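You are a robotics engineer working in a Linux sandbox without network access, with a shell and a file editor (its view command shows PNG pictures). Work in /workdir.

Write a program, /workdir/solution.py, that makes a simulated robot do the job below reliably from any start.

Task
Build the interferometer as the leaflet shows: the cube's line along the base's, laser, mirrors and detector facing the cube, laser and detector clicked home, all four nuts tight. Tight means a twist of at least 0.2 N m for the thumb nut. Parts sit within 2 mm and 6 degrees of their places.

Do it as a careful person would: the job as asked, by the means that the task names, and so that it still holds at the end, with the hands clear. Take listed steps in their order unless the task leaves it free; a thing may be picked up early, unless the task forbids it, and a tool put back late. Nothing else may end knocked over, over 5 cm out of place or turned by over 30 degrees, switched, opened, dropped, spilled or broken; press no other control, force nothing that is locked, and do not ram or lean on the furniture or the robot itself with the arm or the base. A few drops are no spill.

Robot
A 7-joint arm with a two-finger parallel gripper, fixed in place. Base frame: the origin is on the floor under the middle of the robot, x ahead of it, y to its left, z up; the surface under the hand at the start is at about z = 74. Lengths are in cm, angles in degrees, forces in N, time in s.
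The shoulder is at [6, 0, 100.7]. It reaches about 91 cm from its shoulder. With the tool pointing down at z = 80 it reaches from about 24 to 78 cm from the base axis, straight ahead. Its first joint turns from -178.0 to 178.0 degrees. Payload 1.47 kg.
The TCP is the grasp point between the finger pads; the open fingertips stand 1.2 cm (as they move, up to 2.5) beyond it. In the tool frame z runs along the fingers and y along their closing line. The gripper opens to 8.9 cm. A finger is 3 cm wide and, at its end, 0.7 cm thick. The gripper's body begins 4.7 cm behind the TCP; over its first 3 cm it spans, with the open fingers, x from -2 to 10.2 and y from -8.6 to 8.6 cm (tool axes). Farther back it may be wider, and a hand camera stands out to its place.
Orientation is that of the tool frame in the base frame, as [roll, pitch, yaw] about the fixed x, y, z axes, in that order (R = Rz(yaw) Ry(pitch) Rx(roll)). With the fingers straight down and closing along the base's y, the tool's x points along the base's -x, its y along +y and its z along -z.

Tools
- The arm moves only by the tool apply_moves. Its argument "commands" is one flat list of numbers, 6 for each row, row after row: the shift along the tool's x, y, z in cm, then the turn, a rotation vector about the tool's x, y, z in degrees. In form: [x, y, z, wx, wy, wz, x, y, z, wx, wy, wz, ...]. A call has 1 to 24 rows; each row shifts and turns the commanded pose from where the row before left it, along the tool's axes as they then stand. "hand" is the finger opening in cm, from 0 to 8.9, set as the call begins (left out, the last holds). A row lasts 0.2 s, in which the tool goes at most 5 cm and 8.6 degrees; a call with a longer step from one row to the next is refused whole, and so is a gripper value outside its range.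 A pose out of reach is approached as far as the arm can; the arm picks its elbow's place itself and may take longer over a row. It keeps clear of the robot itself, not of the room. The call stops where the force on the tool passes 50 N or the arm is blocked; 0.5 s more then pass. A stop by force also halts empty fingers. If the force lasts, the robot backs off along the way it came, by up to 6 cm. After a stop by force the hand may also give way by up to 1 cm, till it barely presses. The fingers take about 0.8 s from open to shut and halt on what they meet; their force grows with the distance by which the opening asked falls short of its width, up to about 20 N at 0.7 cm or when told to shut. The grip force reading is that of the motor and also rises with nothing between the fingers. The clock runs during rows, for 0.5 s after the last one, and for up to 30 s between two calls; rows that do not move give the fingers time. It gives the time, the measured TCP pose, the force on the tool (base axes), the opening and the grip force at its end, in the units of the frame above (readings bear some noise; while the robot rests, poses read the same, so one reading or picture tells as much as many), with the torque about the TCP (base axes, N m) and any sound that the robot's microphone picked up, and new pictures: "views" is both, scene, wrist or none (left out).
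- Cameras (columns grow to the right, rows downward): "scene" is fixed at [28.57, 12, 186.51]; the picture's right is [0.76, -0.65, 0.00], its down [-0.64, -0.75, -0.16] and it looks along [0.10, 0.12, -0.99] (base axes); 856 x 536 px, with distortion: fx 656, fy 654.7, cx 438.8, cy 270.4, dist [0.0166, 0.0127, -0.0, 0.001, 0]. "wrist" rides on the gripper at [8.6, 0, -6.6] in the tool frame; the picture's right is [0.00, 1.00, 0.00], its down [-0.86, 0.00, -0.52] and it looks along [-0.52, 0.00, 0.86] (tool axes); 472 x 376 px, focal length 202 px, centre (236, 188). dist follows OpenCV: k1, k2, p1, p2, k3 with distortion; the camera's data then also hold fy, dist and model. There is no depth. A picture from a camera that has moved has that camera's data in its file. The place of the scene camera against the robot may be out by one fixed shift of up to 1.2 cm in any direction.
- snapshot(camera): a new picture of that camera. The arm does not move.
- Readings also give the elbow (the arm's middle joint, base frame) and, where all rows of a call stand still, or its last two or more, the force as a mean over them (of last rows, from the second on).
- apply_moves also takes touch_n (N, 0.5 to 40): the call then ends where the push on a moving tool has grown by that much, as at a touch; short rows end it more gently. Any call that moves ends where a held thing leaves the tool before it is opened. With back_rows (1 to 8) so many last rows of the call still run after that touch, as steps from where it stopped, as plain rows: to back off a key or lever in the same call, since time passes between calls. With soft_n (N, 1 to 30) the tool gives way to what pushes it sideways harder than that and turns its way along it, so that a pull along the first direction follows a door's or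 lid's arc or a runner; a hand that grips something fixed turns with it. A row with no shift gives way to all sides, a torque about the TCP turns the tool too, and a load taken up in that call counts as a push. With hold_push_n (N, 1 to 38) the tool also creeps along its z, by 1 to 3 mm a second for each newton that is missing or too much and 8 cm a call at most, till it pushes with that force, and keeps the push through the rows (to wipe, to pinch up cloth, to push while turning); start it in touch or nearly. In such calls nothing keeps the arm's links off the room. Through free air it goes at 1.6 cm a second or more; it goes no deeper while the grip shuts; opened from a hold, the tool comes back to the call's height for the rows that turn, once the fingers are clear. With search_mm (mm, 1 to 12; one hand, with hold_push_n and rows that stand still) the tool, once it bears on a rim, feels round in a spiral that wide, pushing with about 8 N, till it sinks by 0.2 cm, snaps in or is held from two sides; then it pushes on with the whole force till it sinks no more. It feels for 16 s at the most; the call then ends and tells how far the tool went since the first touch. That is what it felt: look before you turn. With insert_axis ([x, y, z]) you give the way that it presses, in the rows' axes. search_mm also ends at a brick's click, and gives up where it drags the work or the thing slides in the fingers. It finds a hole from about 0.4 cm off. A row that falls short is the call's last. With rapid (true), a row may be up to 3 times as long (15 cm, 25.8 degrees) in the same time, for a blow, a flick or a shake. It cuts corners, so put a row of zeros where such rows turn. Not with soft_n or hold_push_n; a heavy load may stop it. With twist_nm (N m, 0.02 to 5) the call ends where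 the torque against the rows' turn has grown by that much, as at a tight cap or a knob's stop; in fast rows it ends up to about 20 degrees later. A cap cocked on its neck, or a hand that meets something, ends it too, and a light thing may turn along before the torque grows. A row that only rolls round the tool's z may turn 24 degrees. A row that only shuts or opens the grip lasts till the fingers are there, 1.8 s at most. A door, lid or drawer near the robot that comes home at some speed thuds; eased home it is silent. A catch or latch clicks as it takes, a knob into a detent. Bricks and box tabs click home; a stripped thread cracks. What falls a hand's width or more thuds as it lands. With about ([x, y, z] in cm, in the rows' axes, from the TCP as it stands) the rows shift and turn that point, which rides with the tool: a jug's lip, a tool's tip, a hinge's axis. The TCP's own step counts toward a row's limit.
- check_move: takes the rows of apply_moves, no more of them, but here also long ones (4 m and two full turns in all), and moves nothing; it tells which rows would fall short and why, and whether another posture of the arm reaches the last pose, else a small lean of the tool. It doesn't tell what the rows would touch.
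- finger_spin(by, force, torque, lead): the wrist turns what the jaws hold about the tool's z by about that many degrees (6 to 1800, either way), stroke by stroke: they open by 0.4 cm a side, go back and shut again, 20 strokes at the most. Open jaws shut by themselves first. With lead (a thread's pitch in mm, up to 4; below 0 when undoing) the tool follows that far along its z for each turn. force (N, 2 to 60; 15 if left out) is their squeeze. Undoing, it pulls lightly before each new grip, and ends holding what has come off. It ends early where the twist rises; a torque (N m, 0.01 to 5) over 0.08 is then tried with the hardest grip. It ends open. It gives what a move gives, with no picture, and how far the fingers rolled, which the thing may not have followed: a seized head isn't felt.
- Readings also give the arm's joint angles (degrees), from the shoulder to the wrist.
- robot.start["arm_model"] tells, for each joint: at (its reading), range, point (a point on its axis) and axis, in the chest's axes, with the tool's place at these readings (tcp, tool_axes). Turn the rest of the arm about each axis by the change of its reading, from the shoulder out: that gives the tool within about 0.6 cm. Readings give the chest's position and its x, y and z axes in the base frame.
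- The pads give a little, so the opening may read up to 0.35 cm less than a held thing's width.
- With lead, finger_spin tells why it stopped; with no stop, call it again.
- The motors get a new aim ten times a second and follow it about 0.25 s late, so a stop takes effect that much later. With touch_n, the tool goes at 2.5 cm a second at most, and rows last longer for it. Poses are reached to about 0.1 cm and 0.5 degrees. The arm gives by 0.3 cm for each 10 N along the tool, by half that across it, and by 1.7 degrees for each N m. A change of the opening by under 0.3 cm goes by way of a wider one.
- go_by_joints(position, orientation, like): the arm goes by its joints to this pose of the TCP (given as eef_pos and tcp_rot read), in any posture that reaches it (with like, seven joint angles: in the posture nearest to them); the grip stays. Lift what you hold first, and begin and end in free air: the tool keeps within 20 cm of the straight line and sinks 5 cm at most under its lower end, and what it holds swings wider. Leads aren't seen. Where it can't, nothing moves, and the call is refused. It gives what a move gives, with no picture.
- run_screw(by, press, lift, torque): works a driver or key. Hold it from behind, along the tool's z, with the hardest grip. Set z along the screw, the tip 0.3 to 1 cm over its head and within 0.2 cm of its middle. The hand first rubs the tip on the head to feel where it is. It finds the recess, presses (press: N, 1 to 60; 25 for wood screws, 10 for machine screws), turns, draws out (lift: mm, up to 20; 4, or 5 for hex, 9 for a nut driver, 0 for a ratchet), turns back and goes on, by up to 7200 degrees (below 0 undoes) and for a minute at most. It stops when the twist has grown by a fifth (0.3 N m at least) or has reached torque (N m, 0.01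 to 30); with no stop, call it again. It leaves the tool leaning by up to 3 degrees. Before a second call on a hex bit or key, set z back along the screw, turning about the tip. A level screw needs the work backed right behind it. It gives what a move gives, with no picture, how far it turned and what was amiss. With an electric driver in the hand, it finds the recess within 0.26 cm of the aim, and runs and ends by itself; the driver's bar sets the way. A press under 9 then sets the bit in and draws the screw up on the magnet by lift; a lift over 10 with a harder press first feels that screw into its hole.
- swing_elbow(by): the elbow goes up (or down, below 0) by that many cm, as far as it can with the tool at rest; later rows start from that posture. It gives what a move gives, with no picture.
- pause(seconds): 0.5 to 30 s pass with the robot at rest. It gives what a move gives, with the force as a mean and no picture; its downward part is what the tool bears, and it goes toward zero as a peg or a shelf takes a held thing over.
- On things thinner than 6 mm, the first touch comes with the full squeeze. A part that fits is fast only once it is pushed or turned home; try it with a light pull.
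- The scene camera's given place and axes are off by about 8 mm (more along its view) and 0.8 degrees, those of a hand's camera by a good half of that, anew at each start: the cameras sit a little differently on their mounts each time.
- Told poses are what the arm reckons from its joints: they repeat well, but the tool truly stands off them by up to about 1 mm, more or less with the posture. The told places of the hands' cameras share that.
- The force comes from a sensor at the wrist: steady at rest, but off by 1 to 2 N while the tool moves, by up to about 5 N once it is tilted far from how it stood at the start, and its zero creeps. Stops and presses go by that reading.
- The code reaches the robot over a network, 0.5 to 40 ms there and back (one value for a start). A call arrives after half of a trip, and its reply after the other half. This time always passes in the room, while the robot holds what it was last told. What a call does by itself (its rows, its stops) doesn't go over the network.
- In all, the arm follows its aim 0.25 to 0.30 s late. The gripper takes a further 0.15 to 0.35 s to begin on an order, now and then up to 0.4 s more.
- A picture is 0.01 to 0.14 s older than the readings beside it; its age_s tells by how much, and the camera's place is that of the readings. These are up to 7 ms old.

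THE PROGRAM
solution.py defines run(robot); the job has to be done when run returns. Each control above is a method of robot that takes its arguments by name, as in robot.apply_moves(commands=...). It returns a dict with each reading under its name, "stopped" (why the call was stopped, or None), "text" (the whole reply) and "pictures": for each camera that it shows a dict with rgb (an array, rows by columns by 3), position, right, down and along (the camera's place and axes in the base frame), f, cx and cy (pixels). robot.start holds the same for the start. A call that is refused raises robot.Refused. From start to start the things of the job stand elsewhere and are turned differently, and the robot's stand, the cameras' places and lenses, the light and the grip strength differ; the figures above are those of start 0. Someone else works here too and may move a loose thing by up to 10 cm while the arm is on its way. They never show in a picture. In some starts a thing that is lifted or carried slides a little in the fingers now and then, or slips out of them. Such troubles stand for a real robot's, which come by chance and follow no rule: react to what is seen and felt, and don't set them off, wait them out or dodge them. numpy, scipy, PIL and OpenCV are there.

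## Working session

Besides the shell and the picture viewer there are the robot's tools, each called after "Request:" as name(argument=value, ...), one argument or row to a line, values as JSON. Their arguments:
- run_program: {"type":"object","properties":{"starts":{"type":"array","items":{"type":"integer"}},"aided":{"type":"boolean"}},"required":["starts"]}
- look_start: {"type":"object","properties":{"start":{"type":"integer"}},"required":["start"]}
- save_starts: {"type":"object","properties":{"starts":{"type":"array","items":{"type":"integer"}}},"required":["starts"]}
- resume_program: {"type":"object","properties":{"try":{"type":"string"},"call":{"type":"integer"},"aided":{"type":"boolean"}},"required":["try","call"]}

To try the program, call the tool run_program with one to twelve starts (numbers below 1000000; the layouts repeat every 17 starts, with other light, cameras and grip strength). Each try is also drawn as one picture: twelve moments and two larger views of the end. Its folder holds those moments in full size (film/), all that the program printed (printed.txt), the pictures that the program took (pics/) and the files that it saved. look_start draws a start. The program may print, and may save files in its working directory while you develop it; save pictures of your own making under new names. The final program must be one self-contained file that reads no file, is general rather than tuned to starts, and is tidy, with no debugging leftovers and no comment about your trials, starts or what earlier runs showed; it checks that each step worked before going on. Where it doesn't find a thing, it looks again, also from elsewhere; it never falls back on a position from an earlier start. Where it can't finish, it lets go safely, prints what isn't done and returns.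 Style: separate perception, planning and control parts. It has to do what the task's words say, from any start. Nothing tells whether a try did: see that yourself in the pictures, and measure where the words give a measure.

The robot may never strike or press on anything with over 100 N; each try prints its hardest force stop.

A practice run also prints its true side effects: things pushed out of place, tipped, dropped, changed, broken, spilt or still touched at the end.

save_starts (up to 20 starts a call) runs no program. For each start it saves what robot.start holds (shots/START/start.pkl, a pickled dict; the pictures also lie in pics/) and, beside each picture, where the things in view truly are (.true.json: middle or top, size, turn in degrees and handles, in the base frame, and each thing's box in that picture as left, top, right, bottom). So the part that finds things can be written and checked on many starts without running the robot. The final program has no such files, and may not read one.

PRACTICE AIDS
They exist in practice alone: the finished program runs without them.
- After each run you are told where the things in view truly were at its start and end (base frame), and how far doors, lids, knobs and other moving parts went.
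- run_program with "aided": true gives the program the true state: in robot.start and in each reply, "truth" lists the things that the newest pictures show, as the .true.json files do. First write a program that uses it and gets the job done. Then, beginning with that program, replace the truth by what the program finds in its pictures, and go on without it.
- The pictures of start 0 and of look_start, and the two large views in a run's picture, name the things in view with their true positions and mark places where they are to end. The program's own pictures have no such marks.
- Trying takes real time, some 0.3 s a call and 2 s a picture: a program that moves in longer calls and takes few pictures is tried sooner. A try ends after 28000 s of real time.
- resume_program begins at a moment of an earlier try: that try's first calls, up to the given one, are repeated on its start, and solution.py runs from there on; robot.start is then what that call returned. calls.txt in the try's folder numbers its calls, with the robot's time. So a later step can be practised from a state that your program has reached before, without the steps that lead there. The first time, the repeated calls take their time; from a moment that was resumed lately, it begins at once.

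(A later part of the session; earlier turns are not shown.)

```bash
cd /workdir && cat src/00_head.py src/10_shapes.py src/12_kit.py
```

```text
"""Builds the table-top interferometer as its leaflet shows.

Lengths are in cm, angles in degrees, forces in N. The file has five parts: geometry, the shapes of
the kit, perception (wrist camera), planning (kinematics, clearances, grasps) and control (arm
motions and the assembly steps).
"""
import itertools
import math
from dataclasses import dataclass, field, replace
from functools import cache, cached_property

import cv2
import numpy as np
from scipy.optimize import least_squares
from scipy.spatial.transform import Rotation


# ======================================================================================
# Geometry
# ======================================================================================

EX, EY, EZ = np.eye(3)


class Trouble(Exception):
    """A step did not work out; the caller may look again and retry."""


class Lost(Exception):
    """The job cannot be finished."""


def unit(v):
    v = np.asarray(v, float)
    return v / np.maximum(np.linalg.norm(v, axis=-1, keepdims=True), 1e-12)


def turn(axis, degrees):
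    """Rotation matrix, or a stack of them for an array of angles."""
    return Rotation.from_rotvec(np.multiply.outer(np.radians(degrees), unit(axis))).as_matrix()


def angle_between(a, b):
    return math.degrees(math.acos(np.clip(unit(a) @ unit(b), -1, 1)))


def bearing(v):
    return math.degrees(math.atan2(v[1], v[0]))


def wrap(degrees, period=360):
    return (degrees + period / 2) % period - period / 2


def swing(a, b):
    """The least rotation that takes direction a to direction b."""
    axis = np.cross(a, b)
    if np.linalg.norm(axis) < 1e-9:
        axis = np.cross(a, EX if abs(unit(a)[0]) < 0.9 else EY)
    return turn(axis, angle_between(a, b))


class Pose:
    """A rigid transform."""

    def __init__(self, p=(0, 0, 0), R=np.eye(3)):
        self.p, self.R = np.array(p, float), np.array(R, float)

    def __matmul__(self, other):
        return Pose(self.p + self.R @ other.p, self.R @ other.R)

    def __call__(self, points):
        return np.asarray(points, float) @ self.R.T + self.p

    def inv(self):
        return Pose(-self.R.T @ self.p, self.R.T)

    def local(self, points):
        return (np.asarray(points, float) - self.p) @ self.R

    def shifted(self, shift):
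        return Pose(self.p + shift, self.R)

    def raised(self, height):
        return self.shifted(EZ * height)

    def nudged(self, twist):
        """Shifted by twist[:3] and turned about its own origin by twist[3:] (radians), outer axes."""
        return Pose(self.p + twist[:3], Rotation.from_rotvec(twist[3:]).as_matrix() @ self.R)

    def gap(self, other):
        """Distance and angle to another pose."""
        cosine = (np.trace(self.R.T @ other.R) - 1) / 2
        return float(np.linalg.norm(self.p - other.p)), math.degrees(math.acos(np.clip(cosine, -1, 1)))

    @property
    def yaw(self):
        return bearing(self.R[:, 0])

    @property
    def tilt(self):
        return angle_between(self.R[:, 2], EZ)


def level(p, yaw=0.0):
    return Pose(p, turn(EZ, yaw))


def hand_down(heading, lean=0.0):
    """Tool axes with the fingers down, the camera on the side 'heading', leaning towards it."""
    return turn(EZ, heading) @ turn(EY, lean) @ np.diag([1.0, -1.0, -1.0])


# ======================================================================================
# The kit: shapes, colours and places
# ======================================================================================

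# For each material: how far its hue strays, then the colours that it runs through on upright faces
# and on faces that are turned up to the light (white-balanced, the bench top at mid brightness).
MATERIALS = {
    "bench": (0.022, [(33, 44, 42), (49, 66, 65)], [(69, 92, 91), (85, 115, 113), (118, 150, 150)]),
    "floor": (0.018, [(17, 18, 17), (90, 91, 90)], [(120, 121, 120), (205, 207, 206)]),
    "board": (0.02, [(65, 65, 57), (139, 137, 128)], [(150, 148, 139), (177, 176, 165), (220, 220, 208)]),
    "pink": (0.025, [(62, 48, 47), (100, 80, 81)], [(110, 88, 90), (138, 112, 115), (165, 137, 139)]),
    "paper": (0.03, [(45, 46, 42), (101, 100, 94), (165, 164, 154)], [(101, 100, 94), (175, 174, 163)]),
    "steel": (0.025, [(23, 23, 22), (134, 134, 130)], [(60, 61, 60), (160, 160, 159), (250, 250, 250)]),
    "grey": (0.025, [(50, 57, 56), (75, 83, 82), (112, 119, 118)], [(125, 127, 126), (215, 215, 215)]),
    "white": (0.025, [(65, 72, 70), (135, 138, 135)], [(150, 152, 150), (235, 235, 232)]),
    "black": (0.045, [(6, 10, 9), (18, 24, 23), (34, 41, 38)], [(24, 27, 26), (72, 74, 72)]),
    "ink": (0.14, [(14, 14, 8), (40, 34, 18)], [(35, 32, 15), (75, 70, 45)]),
    "purple": (0.07, [(18, 18, 40), (30, 27, 59), (48, 38, 84)], [(64, 45, 96), (99, 73, 142), (165, 120, 225)]),
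    "blue": (0.07, [(9, 22, 40), (15, 35, 57), (26, 50, 82)], [(34, 56, 94), (56, 88, 143), (90, 138, 215)]),
    "red": (0.1, [(28, 10, 8), (48, 16, 13), (75, 25, 20)], [(105, 30, 24), (155, 50, 44), (225, 80, 70)]),
    "yellow": (0.1, [(42, 48, 10), (60, 66, 20), (90, 88, 26)], [(125, 108, 24), (190, 166, 45), (240, 222, 85)]),
    "brass": (0.1, [(36, 39, 18), (52, 54, 25), (80, 74, 34)], [(105, 84, 37), (149, 122, 58), (238, 208, 115)]),
    "orange": (0.09, [(55, 38, 20), (100, 62, 30)], [(150, 88, 38), (185, 110, 50), (215, 140, 80)]),
    "green": (0.06, [(12, 28, 19), (23, 47, 32), (32, 58, 40)], [(42, 76, 52), (66, 100, 75), (85, 125, 95)]),
    "pane": (0.06, [(28, 48, 50), (45, 72, 75), (95, 115, 115)], [(60, 80, 82), (140, 145, 145), (245, 245, 245)]),
    "glass": (0.045, [(26, 46, 48), (42, 69, 72), (75, 98, 100)], [(50, 80, 84), (105, 140, 145)]),
    "stroke": (0.03, [(25, 27, 26), (60, 62, 60)], [(45, 45, 43), (135, 135, 132)]),
    "silver": (0.04, [(60, 80, 80), (95, 115, 115)], [(95, 97, 95), (250, 252, 255)]),
    "ruby": (0.12, [(22, 6, 5), (35, 16, 15), (55, 30, 28)], [(35, 14, 13), (70, 22, 20), (230, 90, 80)]),
    "pins": (0.12, [(22, 36, 21), (60, 66, 40)], [(60, 85, 50), (150, 140, 70)]),
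    "any": None,
}
MATERIAL = {name: k for k, name in enumerate(MATERIALS)}
SURROUNDINGS = ("bench", "floor", "board", "pink", "paper", "steel")
# Upright faces are lit by what a part stands on: the bench, the foam board or the pink tray.
BOUNCES = [(0.6, (1, 1, 1)), (0.12, (1.45, 1.3, 1.22)), (0.12, (2, 1.6, 1.4)), (0.1, (1.18, 0.98, 0.99)), (0.06, (1.42, 0.9, 1))]


@dataclass
class Solid:
    """A box, or an upright cylinder if round; for clearances and for what hides what."""
    pose: Pose
    half: np.ndarray
    material: str = "any"
    round: bool = False

    def placed(self, pose):
        return Solid(pose @ self.pose, self.half, self.material, self.round)

    @property
    def corners(self):
        return self.pose(self.half * np.array(list(itertools.product((-1, 1), repeat=3))))

    def distance(self, points):
        """Signed distance of points from the surface."""
        over = np.abs(self.pose.local(points))
        if self.round:
            over = np.stack([np.hypot(over[..., 0], over[..., 1]), over[..., 2]], -1) - self.half[1:]
        else:
            over -= self.half
        return np.linalg.norm(np.maximum(over, 0), axis=-1) + np.minimum(over.max(-1), 0)

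    def entry(self, origin, rays):
        """How far along each ray the solid begins; infinite for a miss."""
        o, d = self.pose.local(origin), rays @ self.pose.R + 1e-9
        a, b = (-self.half - o) / d, (self.half - o) / d
        near, far = np.minimum(a, b), np.maximum(a, b)
        if self.round:
            dd, od = (d[..., :2] ** 2).sum(-1), d[..., :2] @ o[:2]
            root = np.sqrt(np.maximum(od ** 2 - dd * (o[:2] @ o[:2] - self.half[0] ** 2), 0))
            near[..., 0], far[..., 0] = (-od - root) / dd, (-od + root) / dd
        near, far = near.max(-1), far.min(-1)
        return np.where((near < far) & (near > 0), near, np.inf)


def block(low, high, material="any"):
    low, high = np.array(low, float), np.array(high, float)
    return Solid(Pose((low + high) / 2), np.abs(high - low) / 2, material)


def midpoints(length, step):
    n = max(1, round(length / step))
    return ((np.arange(n) + 0.5) / n - 0.5) * length


class Shape:
    """A thing's solids, its surface as coloured sample points, and its edges as sample points."""

    def __init__(self, name, step=0.16, edge_step=0.2):
        self.name, self.step, self.edge_step = name, step, edge_step
        self.solids = []
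        self.points, self.normals = np.zeros((0, 3)), np.zeros((0, 3))
        self.areas, self.materials = np.zeros(0), np.zeros(0, int)
        self.edges = np.zeros((0, 4, 3))        # point, tangent and the normals on either side
        self.smooth = np.zeros(0, bool)         # edges that show only as an outline

    def add_surface(self, points, normals, area, material):
        self.points = np.vstack([self.points, points])
        self.normals = np.vstack([self.normals, np.broadcast_to(normals, points.shape)])
        self.areas = np.r_[self.areas, np.full(len(points), area / len(points))]
        self.materials = np.r_[self.materials, np.full(len(points), MATERIAL[material])]

    def add_edge(self, points, tangents, left, right, smooth=False):
        self.edges = np.vstack([self.edges, np.stack(np.broadcast_arrays(points, tangents, left, right), 1)])
        self.smooth = np.r_[self.smooth, np.full(len(points), smooth)]

    def line(self, a, b, left, right, smooth=False):
        a, b = np.array(a, float), np.array(b, float)
        along = midpoints(np.linalg.norm(b - a) - self.edge_step / 2, self.edge_step)
        self.add_edge((a + b) / 2 + np.outer(along, unit(b - a)), unit(b - a), left, right, smooth)

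    def outline(self, corners, sense, foot=False):
        """The top (or foot) edges of upright faces round a level polygon, looking out (1) or in (-1)."""
        for a, b in zip(corners, np.roll(corners, -1, axis=0)):
            out = sense * unit((a + b) / 2 - corners.mean(0))
            self.line(a, b, out if foot else EZ, out, smooth=not foot)
        return self

    def box(self, size, material, centre=(0, 0, 0), edges=True):
        half, centre, axes = np.array(size) / 2, np.array(centre, float), np.eye(3)
        self.solids.append(Solid(Pose(centre), half, material))
        for k, side in itertools.product(range(3), (-1, 1)):
            i, j = (k + 1) % 3, (k + 2) % 3
            a, b = np.meshgrid(midpoints(size[i], self.step), midpoints(size[j], self.step))
            middle = centre + side * half[k] * axes[k]
            self.add_surface(middle + np.outer(a, axes[i]) + np.outer(b, axes[j]), side * axes[k],
                             size[i] * size[j], material)
            for other in (-1, 1) if edges else ():
                at = middle + other * half[i] * axes[i]
                self.line(at - half[j] * axes[j], at + half[j] * axes[j], side * axes[k], other * axes[i])
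        return self

    def cylinder(self, radius, height, material, centre=(0, 0, 0), axis=EZ, edges=True):
        frame = Pose(centre, swing(EZ, axis))
        self.solids.append(Solid(frame, np.array([radius, radius, height / 2]), material, True))
        step = min(self.step, radius / 2)
        spokes = turn(axis, midpoints(360, math.degrees(step / radius))) @ frame.R[:, 0]
        for z in midpoints(height, step):
            self.add_surface(frame.p + z * axis + radius * spokes, spokes,
                             2 * math.pi * radius * height / len(midpoints(height, step)), material)
        disc = np.array([(x, y, 0) for x in midpoints(2 * radius, step) for y in midpoints(2 * radius, step)
                         if math.hypot(x, y) < radius])
        for side in (-1, 1):
            self.add_surface(frame(disc + side * height / 2 * EZ), side * axis, math.pi * radius ** 2, material)
            if edges:
                self.add_edge(frame.p + side * height / 2 * axis + radius * spokes, np.cross(axis, spokes),
                              side * axis, spokes)
        for spoke in turn(axis, np.arange(0, 360, 10)) @ frame.R[:, 0] if edges else ():
            at = frame.p + radius * spoke
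            self.line(at - height / 2 * axis, at + height / 2 * axis,
                      turn(axis, 5) @ spoke, turn(axis, -5) @ spoke, smooth=True)
        return self

    def paint(self, normal, point, inside, material):
        on_face = (self.normals @ normal > 0.99) & (np.abs((self.points - point) @ normal) < 0.02)
        self.materials[on_face & inside] = MATERIAL[material]

    def patch(self, normal, corners, material, edges=True):
        """A convex mark on a flat face."""
        corners = np.array(corners, float)
        inside = np.ones(len(self.points), bool)
        for a, b in zip(corners, np.roll(corners, 1, axis=0)):
            across = np.cross(normal, b - a)
            inside &= (self.points - a) @ across * ((corners.mean(0) - a) @ across) >= 0
            if edges and min(solid.distance((a + b) / 2 - 0.2 * normal) for solid in self.solids) < -0.1:
                self.line(a, b, normal, normal)
        self.paint(normal, corners[0], inside, material)
        return self

    def spot(self, normal, centre, radius, material, edges=True):
        """A round mark on a flat face."""
        self.paint(normal, centre, np.linalg.norm(self.points - centre, axis=1) < radius, material)
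        if edges:
            count = max(8, round(2 * math.pi * radius / self.edge_step))
            spokes = turn(normal, np.arange(count) * 360 / count) @ swing(EZ, normal)[:, 0]
            self.add_edge(centre + radius * spokes, np.cross(normal, spokes), normal, normal)
        return self

    @property
    def half(self):
        return self.solids[0].half


def flat(x0, x1, y0, y1, z):
    return np.array([(x0, y0, z), (x1, y0, z), (x1, y1, z), (x0, y1, z)], float)


@dataclass(eq=False)
class Kind:
    """One sort of thing: its shape, the sides that it can have uppermost, and its symmetries."""
    shape: Shape
    ups: tuple = (EZ,)
    period: float = 360         # it looks the same after this turn about its own z; 0 if round
    reversible: bool = False    # it looks the same upside down
    tells: tuple = ()           # the materials that give it away
    faint: float = 7.0          # the least change of colour that counts as one of its edges
    footing: int = None         # how many of its solids it rests on, if not all
    handles: tuple = (0,)       # the solids that it may be held by

    @property
    def name(self):
        return self.shape.name

    @property
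    def half(self):
        return self.shape.half

    @property
    def radius(self):
        return float(np.linalg.norm(self.half[:2])) if self.period else float(self.half[0])

    def rest_height(self, R):
        """Height of the origin over the surface that the thing lies on with axes R."""
        depths = []
        for solid in self.shape.solids[:self.footing]:
            up = (R @ solid.pose.R)[2]
            across = math.hypot(up[0], up[1]) * solid.half[0] if solid.round else np.abs(up[:2]) @ solid.half[:2]
            depths.append(across + abs(up[2]) * solid.half[2] - R[2] @ solid.pose.p)
        return max(depths)


def slide(name, colour, window, pane="any"):
    shape = Shape(name).box((0.8, 2.4, 2.8), colour).spot(EZ, (0, 0, 1.4), 0.13, "any")
    shape.spot(-EZ, (0, 0, -1.4), 0.13, "any", edges=False)
    for side in (EX, -EX):
        shape.spot(side, 0.4 * side + 0.25 * EZ, window, "pane")
        if pane != "any":
            shape.spot(side, 0.4 * side + 0.25 * EZ, window - 0.17, pane, edges=False)
    return Kind(shape, (EZ, -EZ, EX, EY), 180, tells=(colour,))


def cube():
    shape = Shape("cube", 0.12).box((2, 2, 2.2), "glass").patch(EZ, flat(-1, 1, -1, 1, 1.1), "white", edges=False)
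    shape.patch(EZ, flat(-1.25, 1.25, -0.16, 0.16, 1.1) @ turn(EZ, -45), "any", edges=False)
    shape.patch(EZ, flat(-1.2, 1.2, -0.08, 0.08, 1.1) @ turn(EZ, -45), "stroke")
    return Kind(shape, (EZ, -EZ, EX, EY), 180, tells=("white",))


def mirror():
    shape = Shape("mirror").box((1.4, 2.6, 2.8), "black").patch(EZ, flat(0.35, 0.7, -1.3, 1.3, 1.4), "white")
    shape.spot(EX, (0.7, 0, 0.25), 1.05, "silver")
    for y, z in ((0.8, 0.75), (-0.8, -0.55)):
        shape.cylinder(0.28, 0.4, "brass", (-0.9, y, z), EX, edges=False)
        shape.spot(-EX, (-0.7, y, z), 0.35, "any", edges=False)
    return Kind(shape, (EZ, -EZ, EX, -EX, EY, -EY), tells=("black",))


def detector():
    shape = Shape("detector").box((0.8, 2.6, 2.8), "green").patch(EZ, flat(0.08, 0.4, -1.3, 1.3, 1.4), "white")
    shape.box((0.2, 1.0, 1.0), "black", (0.5, 0, 0.25), edges=False).spot(EX, (0.6, 0, 0.25), 0.35, "any", edges=False)
    shape.spot(EX, (0.4, 0, 0.25), 0.6, "any", edges=False)
    for side in (EX, -EX):
        pins = [0.4 * side + (0, y, z) for y, z in ((-1.1, -1.4), (1.1, -1.4), (1.1, -0.8), (-1.1, -0.8))]
        shape.patch(side, pins, "pins", edges=False)
    return Kind(shape, (EZ, -EZ, EX, -EX, EY, -EY), tells=("green",))


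def laser():
    shape = Shape("laser").box((2.8, 2, 2.6), "brass").patch(EZ, flat(-1.2, 1.2, -0.82, 0.82, 1.3), "yellow", edges=False)
    shape.patch(EZ, [(-0.8, -0.55, 1.3), (0.95, 0, 1.3), (-0.8, 0.55, 1.3)], "ink")
    shape.spot(EX, (1.4, 0, 0.35), 0.48, "ink").spot(EX, (1.4, 0, 0.35), 0.27, "red", edges=False)
    return Kind(shape, (EZ, -EZ, EX, -EX, EY, -EY), tells=("brass",))


def cartridge():
    shape = Shape("cartridge").cylinder(1.1, 2.6, "grey").spot(EZ, (0, 0, 1.3), 0.85, "orange")
    return Kind(shape, (EZ, -EZ, EX), 0, tells=("grey", "orange"))


def tube(name, radius, height, bore, material):
    shape = Shape(name).cylinder(radius, height, material)
    for side in (EZ, -EZ):
        shape.spot(side, side * height / 2, bore, "any")
    return Kind(shape, (EZ, EX), 0, True, (material,))


def wall():
    shape = Shape("wall", 0.6, 0.6)
    for side in (-1, 1):
        shape.box((19.2, 0.4, 3.6), "black", (0, side * 7.7, 0), edges=False)
        shape.box((0.4, 15.0, 3.6), "black", (side * 9.4, 0, 0), edges=False)
    for (x, y), sense in (((9.6, 7.9), 1), ((9.2, 7.5), -1)):
        shape.outline(flat(-x, x, -y, y, 1.8), sense).outline(flat(-x, x, -y, y, -1.8), sense, foot=True)
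    return Kind(shape, period=180, reversible=True, handles=(0, 1, 2, 3))


def lid():
    top = LID_THICKNESS / 2
    shape = Shape("lid", 0.3, 0.4).box((24, 17, LID_THICKNESS), "any", edges=False)
    shape.solids[0].material = "pane"
    corners = np.array(flat(-12, 12, -8.5, 8.5, top))
    for a, b in zip(corners, np.roll(corners, -1, axis=0)):
        shape.line(a, b, EZ, EZ)
    shape.patch(EZ, flat(-8.05, -2.97, -6.33, -4.67, top), "yellow")
    shape.cylinder(KNOB_RADIUS, KNOB_HEIGHT, "black", (0, 0, top + KNOB_HEIGHT / 2))
    shape.solids.append(block((-8.2, -6.5, 0), (-2.8, -4.5, top + 0.01), "yellow"))
    return Kind(shape, tells=("black",), handles=(1,), faint=4.0)


def board():
    shape = Shape("board", 0.8, 0.8).box((24.8, 12, 0.8), "board")
    shape.solids += [block((x - 1.4, y - 1.8, 0.4), (x + 1.4, y + 1.8, 0.8), "board")
                     for x in np.arange(-2, 3) * 4.96 for y in (-3, 3)]
    return Kind(shape, period=180)


def tray():
    shape = Shape("tray", 0.8, 0.8).box((23.7, 12.7, 0.4), "pink", edges=False)
    corners = flat(-11.85, 11.85, -6.35, 6.35, 0.65)
    shape.outline(corners, 1)
    for a, b in zip(corners, np.roll(corners, -1, axis=0)):
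        shape.solids.append(block(a, (b - 0.4 * np.sign(a + b)) * (1, 1, 0), "pink"))
    return Kind(shape, period=180)


def leaflet():
    """A wedge-shaped stand; the frame lies in the middle of its face's lower edge."""
    shape = Shape("leaflet", 1.0, 1.0)
    up = turn(EX, LEAFLET_SLOPE)
    strip = np.array([(x, y, 0) for x in midpoints(42, 1.0) for y in np.arange(0.4, 4, 0.8)])
    shape.add_surface(strip @ up.T, up[:, 2], 42 * 4, "paper")
    shape.add_surface(-strip, EZ, -42 * 4, "paper")     # paper in front of the edge speaks against a pose
    shape.line((-21, 0, 0), (21, 0, 0), up[:, 2], up[:, 2])
    for x in (-21, 21):
        shape.line((x, 0, 0), up @ (x, 12, 0), up[:, 2], up[:, 2])
    shape.solids = [block((-21, 0, 0), (21, 16, 0.2), "paper"), Solid(Pose(up @ (0, 15, -8), up), np.array([21, 15, 8]), "paper")]
    return Kind(shape, footing=1)


def base():
    shape = Shape("base", 0.5, 0.25).box((24, 17, 1.2), "steel", (0, 0, -1.2), edges=False)
    shape.box((18.2, 14.8, 0.6), "steel", (0, 0, -0.3), edges=False).outline(flat(-12, 12, -8.5, 8.5, -0.55), 1)
    for kind, seat in SOCKETS:
        floor = level(seat.p * (1, 1, 0), seat.yaw)
        shape.solids.append(Solid(floor.raised(RIM / 2), np.r_[kind.half[:2] + 0.35, RIM / 2], "steel", not kind.period))
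        for grow, sense, z in ((0.35, 1, RIM - 0.06), (0.35, 1, 0), (0.04, -1, RIM - 0.06)) if kind.period else ():
            x, y = kind.half[:2] + grow
            shape.outline(floor(flat(-x, x, -y, y, z)), sense, foot=not z)
    for stud in STUDS:
        shape.cylinder(0.27, STUD_TOP - PLATE_TOP, "any", stud + (STUD_TOP + PLATE_TOP) / 2 * EZ)
    for dot in DOTS:
        shape.spot(EZ, dot, DOT_RADIUS, "any")
    return Kind(shape)


# The base's frame lies in the middle of its deck, with x from the laser to the cube.
DECK_HEIGHT, PLATE_TOP, STUD_TOP, RIM = 1.8, -0.6, 4.8, 0.5
LID_THICKNESS, KNOB_RADIUS, KNOB_HEIGHT, LEAFLET_SLOPE = 0.5, 1.2, 2.2, 58.6
STUDS = np.array(flat(-10.85, 10.85, -7.34, 7.34, 0))
DOTS = np.array([(-7.042, -2.18, 0), (-3.912, -2.18, 0), (-1.369, -2.18, 0),
                 (5.03, 3.016, 0), (5.03, -3.211, 0), (5.03, -5.838, 0)])
DOT_RADIUS = 0.42
DOT_COLOURS = [(180, 153, 82), (115, 82, 158), (65, 102, 172), (198, 171, 52), (178, 56, 51), (60, 140, 72)]

CUBE, MIRROR, DETECTOR, LASER, CARTRIDGE = cube(), mirror(), detector(), laser(), cartridge()
LENS, APERTURE = slide("lens", "blue", 0.93), slide("aperture", "purple", 0.3)
FILTER, WAVE_PLATE = slide("filter", "red", 0.97, "ruby"), slide("wave plate", "yellow", 0.8)
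SLEEVE, NUT = tube("sleeve", 0.8, 3.6, 0.36, "grey"), tube("nut", 1.25, 1.4, 0.3, "brass")
WALL, LID, BOARD, TRAY, LEAFLET = wall(), lid(), board(), tray(), leaflet()

# The leaflet's steps in their order; a part's x is the way that it faces.
SOCKETS = [(kind, level((x, y, kind.half[2]), yaw)) for kind, x, y, yaw in (
    (CUBE, 2.6, 0, 0), (MIRROR, 7.4, 0, 180), (MIRROR, 2.6, 5.8, -90), (DETECTOR, 2.6, -6, 90), (LASER, -7.2, 0, 0),
    (LENS, -1.4, 0, 0), (APERTURE, -4, 0, 0), (CARTRIDGE, -5.5, 4.7, 0), (FILTER, 2.6, -3.3, 90),
    (WAVE_PLATE, 2.6, 3.1, 90))]
STEPS = (SOCKETS + [(SLEEVE, level(stud + (PLATE_TOP + 1.8) * EZ)) for stud in STUDS]
         + [(WALL, level((0, 0, PLATE_TOP + 1.8))), (LID, level((0, 0, PLATE_TOP + 3.6 + LID_THICKNESS / 2)))]
         + [(NUT, level(stud + (PLATE_TOP + 4.3 + LID_THICKNESS) * EZ)) for stud in STUDS[[0, 2, 1, 3]]])
# How high over its seat a part first meets the base, where that is not at a socket's rim.
ENTRY_HEIGHTS = {SLEEVE: STUD_TOP - PLATE_TOP, WALL: -PLATE_TOP, LID: STUD_TOP - PLATE_TOP - 3.6,
                 NUT: STUD_TOP - PLATE_TOP - 3.6 - LID_THICKNESS}
BASE = base()
SMALL_KINDS = list(dict.fromkeys(kind for kind, _ in STEPS if kind not in (WALL, LID)))


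def finger_reach(width):
    """How far the fingertips stand beyond the TCP; they swing on links as they close."""
    return math.sqrt(5.5 ** 2 - (width / 2 - 0.9) ** 2) - 3.0


def hand_solids(width, shut=None):
    """The gripper in the tool's frame; given 'shut', all that it sweeps as it closes to that width."""
    inner = (width if shut is None else shut) / 2
    tip, y = max(finger_reach(width), finger_reach(2 * inner)), width / 2
    fingers = [((1.5, inner, tip - 3.9), (-1.5, y + 0.7, tip)), ((0.9, y, tip - 4.2), (-0.9, y + 1.3, tip - 1.25)),
               ((1.6, y, tip - 5.5), (-1.6, y + 1.9, tip - 3.9)), ((1.6, y - 0.5, -8), (-1.6, y + 4.2, tip - 5.2))]
    return ([block(np.multiply(a, (1, side, 1)), np.multiply(b, (1, side, 1))) for a, b in fingers for side in (1, -1)]
            + [block((-2, -5, -8), (2, 5, -4.6)), block((-4.5, -5.5, -29), (4.5, 5.5, -8))])


CAMERA_POD = block((2, -3, -14), (10.8, 3, -4.5))
CAMERA_SEAT = np.array([8.6, 0, -6.6])
WIDE_OPEN = 8.8
NOMINAL_TABLE = 74.0
BLANKET = 4.2       # no small loose part stands much higher than this over the bench
```

```bash
cd /workdir && cat src/20_view.py src/22_fit.py src/24_base.py
```

```text
# ======================================================================================
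# Perception
# ======================================================================================

def log_colour(rgb):
    """Brightness and hue (three numbers that sum to zero) on a log scale."""
    logs = np.log(np.asarray(rgb, np.float32) + 20)
    brightness = logs.mean(-1, keepdims=True)
    return brightness[..., 0], logs - brightness


def likelihood_table(levels=64):
    """Log-likelihood of every colour (axes red, green, blue, flattened) for each material, in the
    shade and in the light."""
    scale = (np.arange(levels) + 0.5) * 256 / levels
    brightness, hue = log_colour(np.stack(np.meshgrid(scale, scale, scale, indexing="ij"), -1).reshape(-1, 3))
    grain = 1.8 / np.exp(brightness)

    def density(stray, colours):
        ramp, tints = log_colour(colours)
        spread = np.hypot(stray, grain)
        off_hue = sum((hue[:, k] - np.interp(brightness, ramp, tints[:, k])) ** 2 for k in range(3)) / spread ** 2
        beyond = (brightness - np.clip(brightness, ramp[0], ramp[-1])) / 0.13
        return 0.27 / spread ** 2 / (ramp[-1] - ramp[0] + 0.3) * (1 + off_hue / 5) ** -3.5 * np.exp(-beyond ** 2 / 2)

    table = np.zeros((len(MATERIALS), 2, levels ** 3), np.float32)
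    for k, (name, entry) in enumerate(MATERIALS.items()):
        if entry:
            stray, side, top = entry
            bounces = [(1, (1, 1, 1))] if name in SURROUNDINGS else BOUNCES
            shade = sum(share * density(stray, np.multiply(side, gain)) for share, gain in bounces)
            light = density(stray, top)
            table[k] = np.log([shade + 0.08 * light + 0.05, light + 0.08 * shade + 0.05])
    return table


LIKELIHOOD = likelihood_table()
ANY_LIGHT = LIKELIHOOD.max(1) - 0.3


@dataclass
class Optics:
    """What the robot learns about its wrist camera: its true seat and its colour cast."""
    correction: Pose = field(default_factory=Pose)
    balance: np.ndarray = field(default_factory=lambda: np.ones(3))


class View:
    """One picture of the wrist camera, with the tool's pose and opening at that moment."""

    def __init__(self, picture, tool, width, optics):
        self.rgb = np.ascontiguousarray(picture["rgb"])
        axes = np.array([picture["right"], picture["down"], picture["along"]], float).T
        self.told = Pose(picture["position"], Rotation.from_matrix(axes).as_matrix())
        self.f, self.centre = picture["f"], np.array([picture["cx"], picture["cy"]], float)
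        self.tool, self.width, self.optics = tool, width, optics
        self.size = self.rgb.shape[1::-1]

    @property
    def camera(self):
        return self.told @ self.optics.correction

    @cached_property
    def tone(self):
        """The picture without its colour cast, exposed so that the bench top has a set brightness."""
        rgb = self.rgb * self.optics.balance.astype(np.float32)
        red, green, blue = rgb[::4, ::4].reshape(-1, 3).T + 1
        bench = (green > 1.2 * red) & (green < 1.6 * red) & (np.abs(blue / green - 1) < 0.08) & (green > 45)
        return rgb * float(np.clip(115 / np.median(green[bench]), 0.75, 1.35) if bench.mean() > 0.05 else 1)

    @cached_property
    def codes(self):
        """Each pixel's column in the likelihood table."""
        levels = np.clip(self.tone / 4, 0, 63).astype(np.int32)
        return (levels[..., 0] * 64 + levels[..., 1]) * 64 + levels[..., 2]

    def project(self, points, camera=None):
        local = (camera or self.camera).local(points)
        return self.centre + self.f * local[..., :2] / np.maximum(local[..., 2:], 0.5)

    def rays(self):
        """Every pixel's ray, of unit depth."""
        u, v = np.meshgrid(*[(np.arange(n) - c) / self.f for n, c in zip(self.size, self.centre)])
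        return np.dstack([u, v, np.ones_like(u)]) @ self.camera.R.T

    def sample(self, image, points, outside=0):
        uv = self.project(points).astype(np.float32)
        return cv2.remap(image, uv[..., 0], uv[..., 1], cv2.INTER_LINEAR, borderValue=outside)

    def cast(self, solids):
        """Depth and material, pixel by pixel, of the nearest of the solids."""
        camera, rays = self.camera, self.rays()
        depth, material = np.full(rays.shape[:2], np.inf), np.full(rays.shape[:2], MATERIAL["any"])
        for solid in solids:
            corners = solid.corners
            if camera.local(corners)[:, 2].max() < 0.5:
                continue
            pixels = self.project(corners)
            (u0, v0), (u1, v1) = np.clip([pixels.min(0), pixels.max(0) + 2], 0, self.size).astype(int)
            if u1 > u0 and v1 > v0:
                entry, window = solid.entry(camera.p, rays[v0:v1, u0:u1]), np.s_[v0:v1, u0:u1]
                material[window][entry < depth[window]] = MATERIAL[solid.material]
                depth[window] = np.minimum(depth[window], entry)
        return depth, material

    @cached_property
    def hand_depth(self):
        depth = self.cast([solid.placed(self.tool) for solid in hand_solids(self.width)[:-1]])[0]
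        return cv2.erode(np.minimum(depth, 999).astype(np.float32), np.ones((3, 3)))


@dataclass(eq=False)
class Thing:
    kind: Kind
    pose: Pose
    built_in: bool = False
    weight: float = 0.0         # how strongly the pictures speak for it

    @property
    def solids(self):
        return [solid.placed(self.pose) for solid in self.kind.shape.solids]


class World:
    """What is known of the bench and the things on it."""

    def __init__(self, base_pose):
        self.base = Thing(BASE, base_pose)
        self.things = [self.base]
        self.leads = []             # further guesses at where small things lie
        self.table = base_pose.p[2] - DECK_HEIGHT
        self.outline = base_pose(flat(-75, 75, -35, 55, 0))[:, :2]

    def loose(self, kind):
        return [thing for thing in self.things if thing.kind is kind and not thing.built_in]

    def wanted(self, kind):
        """How many of a kind are not built in yet."""
        return sum(other is kind for other, _ in STEPS) - sum(t.kind is kind and t.built_in for t in self.things)

    def inset(self, points):
        """How far points lie inside the bench top's outline."""
        sides = unit(np.roll(self.outline, -1, axis=0) - self.outline)
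        inward = sides[:, ::-1] * (-1, 1)
        return (np.asarray(points)[..., :2] @ inward.T - (self.outline * inward).sum(1)).min(-1)

    def open_to(self, points, margin):
        """Whether points lie that far inside the bench top's outline, and not behind the leaflet."""
        inside = self.inset(points) > margin
        for stand in self.loose(LEAFLET):
            x, y, _ = np.moveaxis(stand.pose.local(points), -1, 0)
            inside &= (np.abs(x) > 25 + margin) | (y < -margin - 1.5)
        return inside

    def support(self, points, without=None):
        """Height of what a small thing at these points would rest on."""
        points = np.asarray(points, float)
        height = np.full(points.shape[:-1], self.table)
        for thing in self.things:
            if thing.kind in (BOARD, TRAY, LID, BASE) and thing is not without:
                for solid in thing.solids[:2 if thing.kind is BASE else 1]:
                    over = np.all(np.abs(solid.pose.local(points)[..., :2]) < solid.half[:2], axis=-1)
                    height = np.where(over, np.maximum(height, solid.pose.p[2] + solid.half[2]), height)
        return height

    def move_base(self, pose):
        change = pose @ self.base.pose.inv()
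        for thing in self.things:
            if thing.built_in or thing is self.base:
                thing.pose = change @ thing.pose


class Sight:
    """A view set against what the world already explains; evidence of 100 is a clear yes."""

    def __init__(self, view, world, without=()):
        self.view, self.camera = view, view.camera
        depth, material = view.cast([s for thing in world.things if thing not in without for s in thing.solids])
        rays = view.rays()[::2, ::2]
        ground = self.camera.p + rays * ((world.table - self.camera.p[2]) / np.minimum(rays[..., 2:], -1e-3))
        bench = cv2.resize((world.inset(ground) > 0.2).astype(np.uint8), view.size) > 0
        material = np.where(np.isinf(depth), np.where(bench, MATERIAL["bench"], MATERIAL["floor"]), material)
        self.depth = np.minimum(depth, view.hand_depth).astype(np.float32)
        background = ANY_LIGHT[MATERIAL["bench"]][view.codes] - 1
        for k in np.unique(material):
            near = cv2.dilate((material == k).astype(np.uint8), np.ones((5, 5))) > 0
            background[near] = np.maximum(background[near], ANY_LIGHT[k][view.codes[near]])
        self.background, self.planes = background, {}
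        self.depth[[0, -1]] = self.depth[:, [0, -1]] = 0

    def evidence(self, material):
        """Two pictures, for shade and for light, of how much better the material fits than the background."""
        if material not in self.planes:
            planes = np.clip((LIKELIHOOD[material][:, self.view.codes] - self.background) * 20, -100, 120).astype(np.int8)
            planes[:, self.view.hand_depth < 99] = 0
            planes[0] *= material != MATERIAL["silver"]
            self.planes[material] = planes
        return self.planes[material]

    def stacked(self, materials):
        if materials not in self.planes:
            self.planes[materials] = np.stack([self.evidence(material) for material in materials]).ravel()
        return self.planes[materials]

    def worth(self, point):
        """How much this sight shows of a small thing at the point; 0 if it is hidden."""
        u, v = np.round(self.view.project(point)).astype(int)
        depth = self.camera.local(point)[2]
        if not (8 <= u < self.view.size[0] - 8 and 8 <= v < self.view.size[1] - 8 and depth > 3):
            return 0.0
        return float(np.mean(self.depth[v - 8:v + 9:4, u - 8:u + 9:4] > depth - 1.5)) / np.sum((point - self.camera.p) ** 2)


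def colour_scores(shape, places, turns, sights, count=None):
    """For a batch of poses: the pixels that speak for the shape less those against it, and all its pixels."""
    chosen = np.flatnonzero(shape.materials != MATERIAL["any"])
    share = 1.0
    if count and count < len(chosen):
        share = len(chosen) / count
        chosen = np.random.default_rng(0).choice(chosen, count, replace=False)
    points, normals = shape.points[chosen].astype(np.float32), shape.normals[chosen].astype(np.float32)
    offsets, areas = (points * normals).sum(1), (shape.areas[chosen] * share).astype(np.float32)
    materials, which = np.unique(shape.materials[chosen], return_inverse=True)
    scores, seen = np.zeros(len(places)), np.zeros(len(places))
    for start, sight in itertools.product(range(0, len(places), 400), sights):
        view, part = sight.view, slice(start, start + 400)
        if sight is sights[0]:
            rows = 2 * which + (turns[part, 2] @ normals.T > 0.55)
        (width, height), (cx, cy) = view.size, view.centre.astype(np.float32) + 0.5
        R = (sight.camera.R.T @ turns[part]).astype(np.float32)
        p = sight.camera.local(places[part]).astype(np.float32)
        x, y, z = [R[:, k] @ points.T + p[:, k:k + 1] for k in range(3)]
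        scale = np.float32(view.f) / np.maximum(z, 1)
        pixel = (np.clip(y * scale + cy, 0, height - 1).astype(np.int32) * width
                 + np.clip(x * scale + cx, 0, width - 1).astype(np.int32))
        facing = np.maximum(-np.einsum("nij,ni->nj", R, p) @ normals.T - offsets, 0)
        weight = facing * areas * scale * scale * scale * (sight.depth.ravel()[pixel] > np.maximum(z - 0.6, 1))
        scores[part] += (weight * sight.stacked(tuple(materials))[pixel + rows * (width * height)]).sum(1) / view.f
        seen[part] += weight @ (areas > 0) / view.f
    return scores / 100, seen


def climb(shape, pose, sights, spread, rounds=8, count=500, axes=np.eye(3)):
    """Improves the pose's colour score by trying ever smaller random changes (three shifts, three turns)."""
    random, spread = np.random.default_rng(1), np.r_[spread[:3], np.radians(spread[3:])]
    for _ in range(rounds):
        twists = random.normal(size=(24, 6)) * spread @ np.kron(np.eye(2), axes).T
        twists = np.vstack([twists, -twists, np.zeros(6)])
        turns = Rotation.from_rotvec(twists[:, 3:]).as_matrix() @ pose.R
        scores = colour_scores(shape, pose.p + twists[:, :3], turns, sights, count)[0]
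        best = np.argsort(-scores)[:6]
        weights = np.array([6, 4, 3, 2, 1, 1]) * (scores[best] >= scores[-1])
        pose, spread = pose.nudged(weights @ twists[best] / weights.sum()), spread * 0.8
    return pose


@dataclass
class Match:
    """A pose found for a kind of thing, its colour score, and that score per pixel."""
    kind: Kind
    pose: Pose
    score: float
    quality: float
    edges: float = 0.0

    @property
    def merit(self):
        """The score, with found edges and the usual way up counting for it."""
        return self.score * (0.5 + self.edges) * (1.06 if self.pose.tilt < 30 else 1)


def rate(kind, pose, sights):
    scores, seen = colour_scores(kind.shape, pose.p[None], pose.R[None], sights)
    return Match(kind, pose, scores[0], scores[0] / (seen[0] + 10))


def resting_turns(kind, step, ups):
    """The ways in which a kind can lie on a level surface, in steps of yaw."""
    turns = []
    for up in ups:
        span = (kind.period or step) if abs(up[2]) > 0.99 else 360
        turns += list(turn(EZ, np.arange(0, span, step)) @ swing(up, EZ))
    return np.array(turns)


def grid_around(point, radius, step):
    steps = np.arange(-round(radius / step), round(radius / step) + 1) * step
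    return np.array([(point[0] + x, point[1] + y, 0) for x in steps for y in steps if math.hypot(x, y) <= radius + 1e-6])


def search(kind, spots, sights, cell, yaw_step, keep, count, ups=None):
    """The best resting poses of a kind over the spots (points of the surface that it lies on)."""
    turns = resting_turns(kind, yaw_step, ups or kind.ups)
    places = (spots[None] + np.array([kind.rest_height(R) for R in turns])[:, None, None] * EZ).reshape(-1, 3)
    turns = np.repeat(turns, len(spots), axis=0)
    scores, matches = colour_scores(kind.shape, places, turns, sights, count)[0], []
    while len(matches) < keep and np.isfinite(scores).any():
        best = scores.argmax()
        pose = climb(kind.shape, Pose(places[best], turns[best]), sights, np.array([cell, cell, 0, 0, 0, yaw_step]) * 0.6)
        matches.append(rate(kind, pose, sights))
        if kind.period:
            twins = turns[best] @ turn(EZ, np.arange(0, 360, kind.period))
            alike = np.einsum("nij,kij->nk", turns, twins).max(1) > 1 + 2 * math.cos(math.radians(2.5 * yaw_step))
        else:
            along = turns[:, :, 2] @ turns[best][:, 2]
            alike = (np.abs(along) if kind.reversible else along) > math.cos(math.radians(2.5 * yaw_step))
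        scores[alike & (np.linalg.norm(places - places[best], axis=1) < 4 * cell)] = -np.inf
    return sorted(matches, key=lambda match: -match.merit)


def best_sights(sights, point, count):
    ranked = sorted(((sight.worth(point), k) for k, sight in enumerate(sights)), reverse=True)
    return [sights[k] for worth, k in ranked[:count] if worth > 0]


def search_near(kind, point, sights, world, radius=1.0, keep=3):
    spots = grid_around(point, radius, 0.5)
    spots[:, 2] = world.table if kind is LID else world.support(spots)
    return search(kind, spots, sights, 0.5, 6 if kind is LID else 20, keep, 120)


def bench_grid(world, cell, centre=np.zeros(3), radius=np.inf):
    """Points of the bench top round a centre, as a grid along the base's axes."""
    corners = world.base.pose.local(np.c_[world.outline, np.zeros(len(world.outline))])
    middle = world.base.pose.local(centre)
    low, high = np.maximum(corners.min(0) - 2, middle - radius), np.minimum(corners.max(0) + 2, middle + radius)
    x, y = np.meshgrid(*[np.arange(low[k], max(high[k], low[k] + 2), cell) for k in (0, 1)])
    return world.base.pose(np.dstack([x, y, np.full(x.shape, -DECK_HEIGHT)]))


def blobs(material, sights, world, centre, radius, least=0.08):
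    """Places where unexplained pixels of a material gather, the strongest first."""
    grid = bench_grid(world, 0.4, centre, radius + 3)
    grid[..., 2] = world.support(grid)
    best = np.zeros(grid.shape[:2], np.float32)
    for height in (0.8, 2.2):
        total, weight = np.zeros_like(best), np.zeros_like(best)
        for sight in sights:
            points = grid + height * EZ
            free = sight.view.sample(sight.depth, points) > sight.camera.local(points)[..., 2] - 1
            near = free / (np.sum((points - sight.camera.p) ** 2, axis=2) / 900) ** 2
            total += near * sight.view.sample(sight.evidence(MATERIAL[material]).max(0).clip(0).astype(np.float32), points)
            weight += near
        mean = total / (weight + 0.1) / 100
        best = np.maximum(best, cv2.GaussianBlur(mean, (0, 0), 1.3) - cv2.GaussianBlur(mean, (0, 0), 6))
    peaks = (best >= cv2.dilate(best, np.ones((7, 7)))) & (best > least) & world.open_to(grid, -1.5)
    peaks &= np.linalg.norm((grid - centre)[..., :2], axis=2) < radius
    return grid[peaks][np.argsort(-best[peaks])]


def match_edges(view, shape, pose, reach, depth=None):
    """For the shape's visible edge points: the points, the picture's normals, the offsets along them
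    to the strongest change of colour nearby, and how strong that is."""
    camera = view.camera
    edges = shape.edges @ pose.R.T
    points = edges[:, 0] + pose.p
    facing = np.einsum("nkj,nj->nk", edges[:, 2:], unit(camera.p - points))
    shown = np.where(shape.smooth, facing[:, 0] * facing[:, 1] < 0, facing.max(1) > 0.12)
    pixels = view.project(points)
    shown &= np.all((pixels > reach + 2) & (pixels < np.array(view.size) - reach - 3), axis=1)
    if depth is not None:
        u, v = np.round(pixels[shown]).astype(int).T
        shown[shown] = depth[v, u] > camera.local(points[shown])[:, 2] - 0.3
    points, pixels = points[shown], pixels[shown]
    if not len(points):
        return points, pixels, np.zeros(0), np.zeros(0)
    along = unit(view.project(points + 0.05 * edges[shown, 1]) - pixels)
    across = along[:, ::-1] * [1, -1]
    steps = np.arange(-reach - 1, reach + 1.01, 0.5)
    profile = 0
    for aside in (-1, 0, 1):
        uv = ((pixels + aside * along)[:, None] + steps[:, None] * across[:, None]).astype(np.float32)
        profile = profile + cv2.remap(view.tone, uv[..., 0], uv[..., 1], cv2.INTER_CUBIC) / 3
    change = np.linalg.norm(profile[:, 2:] - profile[:, :-2], axis=2)
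    before, here, after, steps = change[:, :-2], change[:, 1:-1], change[:, 2:], steps[2:-2]
    peaks = here * (here >= before) * (here >= after) * np.exp(-(steps / reach) ** 2)
    pick = np.arange(len(points)), peaks.argmax(1)
    bend = np.minimum(before[pick] - 2 * here[pick] + after[pick], -1e-6)
    offsets = steps[pick[1]] + np.clip(0.25 * (before[pick] - after[pick]) / bend, -0.25, 0.25)
    return points, across, offsets, here[pick] * (peaks[pick] > 0)


def fit_edges(shape, pose, sights, slack, axes=np.eye(3), reaches=(3, 2.5, 2, 1.5, 1.5), faint=7.0):
    """Moves the pose till the shape's edges lie on those of the pictures.

    sights are (view, depth of what may hide the shape); slack is how far the pose may stray, three
    shifts and three turns along the given axes. Returns the pose and the share of edges found.
    """
    frame = np.kron(np.eye(2), axes)
    stiffness = frame @ np.diag(1 / np.r_[slack[:3], np.radians(slack[3:])] ** 2) @ frame.T
    strayed, support = np.zeros(6), 0.0
    for reach in reaches:
        rows, offsets, strengths = [], [], []
        for view, depth in sights:
            points, across, offset, strength = match_edges(view, shape, pose, reach, depth)
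            camera = view.camera
            local = camera.local(points)
            slope = np.c_[across, -(across * local[:, :2]).sum(1) / local[:, 2]] * view.f / local[:, 2:] @ camera.R.T
            rows.append(np.c_[slope, np.cross(points - pose.p, slope)])
            offsets.append(offset)
            strengths.append(strength)
        J, offsets, strengths = np.vstack(rows), np.concatenate(offsets), np.concatenate(strengths)
        if len(J) < 8:
            return pose, 0.0
        trust = np.clip((strengths / faint - 0.5) / 1.5, 0, 1)
        step = np.zeros(6)
        for scale in (1, 0.5, 0.3, 0.25):
            weight = trust / (1 + ((offsets - J @ step) / (scale * reach)) ** 2)
            step = np.linalg.solve(J.T * weight @ J + stiffness, J.T * weight @ offsets - stiffness @ strayed)
        pose, strayed = pose.nudged(step), strayed + step
        support = float(np.mean(trust * np.exp(-((offsets - J @ step) / 0.7) ** 2)))
    return pose, support


def spot_base(view, table):
    """How well the pattern of sockets shows in the view (up to 1), and the base's pose there."""
    def detail(image):
        image = image.astype(np.float32)
        return cv2.GaussianBlur(image, (0, 0), 0.8) - cv2.GaussianBlur(image, (0, 0), 3)

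    def square(cells):
        steps = np.arange(-cells, cells + 1) * 0.25
        return np.dstack([*np.meshgrid(steps, steps), np.zeros((len(steps),) * 2)])

    grid = square(200) + (*view.camera.p[:2], table + DECK_HEIGHT)
    grey = np.log(view.rgb.mean(2).astype(np.float32) + 25)
    top = np.clip(detail(view.sample(grey, grid + 0.3 * EZ, float(grey.mean()))), -0.25, 0.25)
    best = -1, None
    for yaw in range(0, 360, 4):
        points = square(40) @ turn(EZ, yaw)
        off_rim = np.min([np.abs(Solid(level(seat.p, seat.yaw), np.r_[kind.half[:2], 99], round=not kind.period)
                                 .distance(points) - 0.2) for kind, seat in SOCKETS], axis=0)
        likeness = cv2.matchTemplate(top, detail(np.clip(off_rim / 0.3, 0, 1)), cv2.TM_CCOEFF_NORMED)
        _, peak, _, (i, j) = cv2.minMaxLoc(likeness)
        if peak > best[0]:
            best = peak, level(grid[j + 40, i + 40], yaw)
    return best


def find_dots(view, base, tolerance):
    """Pixels of those coloured dots of the deck that show whole, each near its expected place."""
    cell, found = 0.06, {}
    steps = np.arange(-round((tolerance + 0.9) / cell), round((tolerance + 0.9) / cell) + 1) * cell
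    grid = np.dstack([*np.meshgrid(steps, steps), np.zeros((len(steps),) * 2)])
    for k, (dot, tint) in enumerate(zip(DOTS, log_colour(DOT_COLOURS)[1])):
        patch = view.sample(view.rgb, base(grid + dot)).astype(np.float32)
        lit = patch.mean(2) > 0.6 * np.percentile(patch.mean(2), 80)
        if not lit.any():
            continue
        hue = log_colour(patch)[1]
        hue -= np.median(hue[lit], axis=0)
        along = hue @ unit(tint)
        match = (along - 1.5 * np.linalg.norm(hue - along[..., None] * unit(tint), axis=2)).astype(np.float32)
        smooth = cv2.GaussianBlur(match, (0, 0), 0.2 / cell)
        smooth[np.linalg.norm(grid, axis=2) > tolerance] = -1
        middle = grid.reshape(-1, 3)[smooth.argmax()]
        if smooth.max() < 0.15 * np.linalg.norm(tint):
            continue
        colour = patch - patch.mean(2, keepdims=True)
        for _ in range(3):
            distance = np.linalg.norm(grid - middle, axis=2)
            core, ring = distance < 0.2, (distance > 0.62) & (distance < 0.8)
            if not ring.any() or not core.any():
                break
            ground = np.median(colour[ring], axis=0)
            full = colour[core].mean(0) - ground
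            share = np.clip(((colour - ground) @ full / max(full @ full, 1) - 0.15) / 0.7, 0, 1)
            weight = share * (distance < 0.66)
            middle = np.tensordot(weight, grid, 2) / max(weight.sum(), 1e-6)
        else:
            spread = np.sqrt(np.linalg.eigvalsh(np.cov(grid[..., :2].reshape(-1, 2).T, aweights=weight.ravel() + 1e-9)))
            if 0.16 < spread[0] and spread[1] < 0.25 and spread[1] < 1.22 * spread[0] and share[ring].mean() < 0.06:
                found[k] = view.project(base(middle + dot))
    return found


def calibrate(views, base, optics):
    """Finds the camera's true seat and the base's pose from the dots in several views."""
    for tolerance in (2.0, 0.8, 0.4):
        seen = [(view, find_dots(view, base, tolerance)) for view in views]
        seen = [(view, dots) for view, dots in seen if dots]
        if sum(len(dots) for _, dots in seen) < 20:
            raise Trouble("too few of the base's dots were seen")

        def misses(x):
            seat, pose = Pose().nudged(x[:6]), level(x[6:9], x[9])
            return np.concatenate([(view.project(pose(DOTS[list(dots)]), view.told @ seat)
                                    - list(dots.values())).ravel() for view, dots in seen] + [x[:3] / 3])

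        guess = np.r_[optics.correction.p, Rotation.from_matrix(optics.correction.R).as_rotvec(), base.p, base.yaw]
        fit = least_squares(misses, least_squares(misses, guess, loss="soft_l1").x, loss="cauchy", f_scale=0.4)
        optics.correction, base = Pose().nudged(fit.x[:6]), level(fit.x[6:9], fit.x[9])
    if np.median(np.abs(fit.fun)) > 0.5:
        raise Trouble("the views of the base disagree")
    return base


def white_balance(views, base_pose):
    """Gains that make the bare corner of the deck grey."""
    points = base_pose(np.array([[(x, y, 0) for x in np.arange(-7, 0, 0.5)] for y in np.arange(-6.5, -3.2, 0.5)]))
    colours = np.array([np.median(view.sample(view.rgb, points).reshape(-1, 3), axis=0) for view in views])
    colours = colours[(colours.min(1) > 90) & (colours.max(1) < 245)]
    return np.median(colours.mean(1, keepdims=True) / colours, axis=0) if len(colours) else np.ones(3)
```

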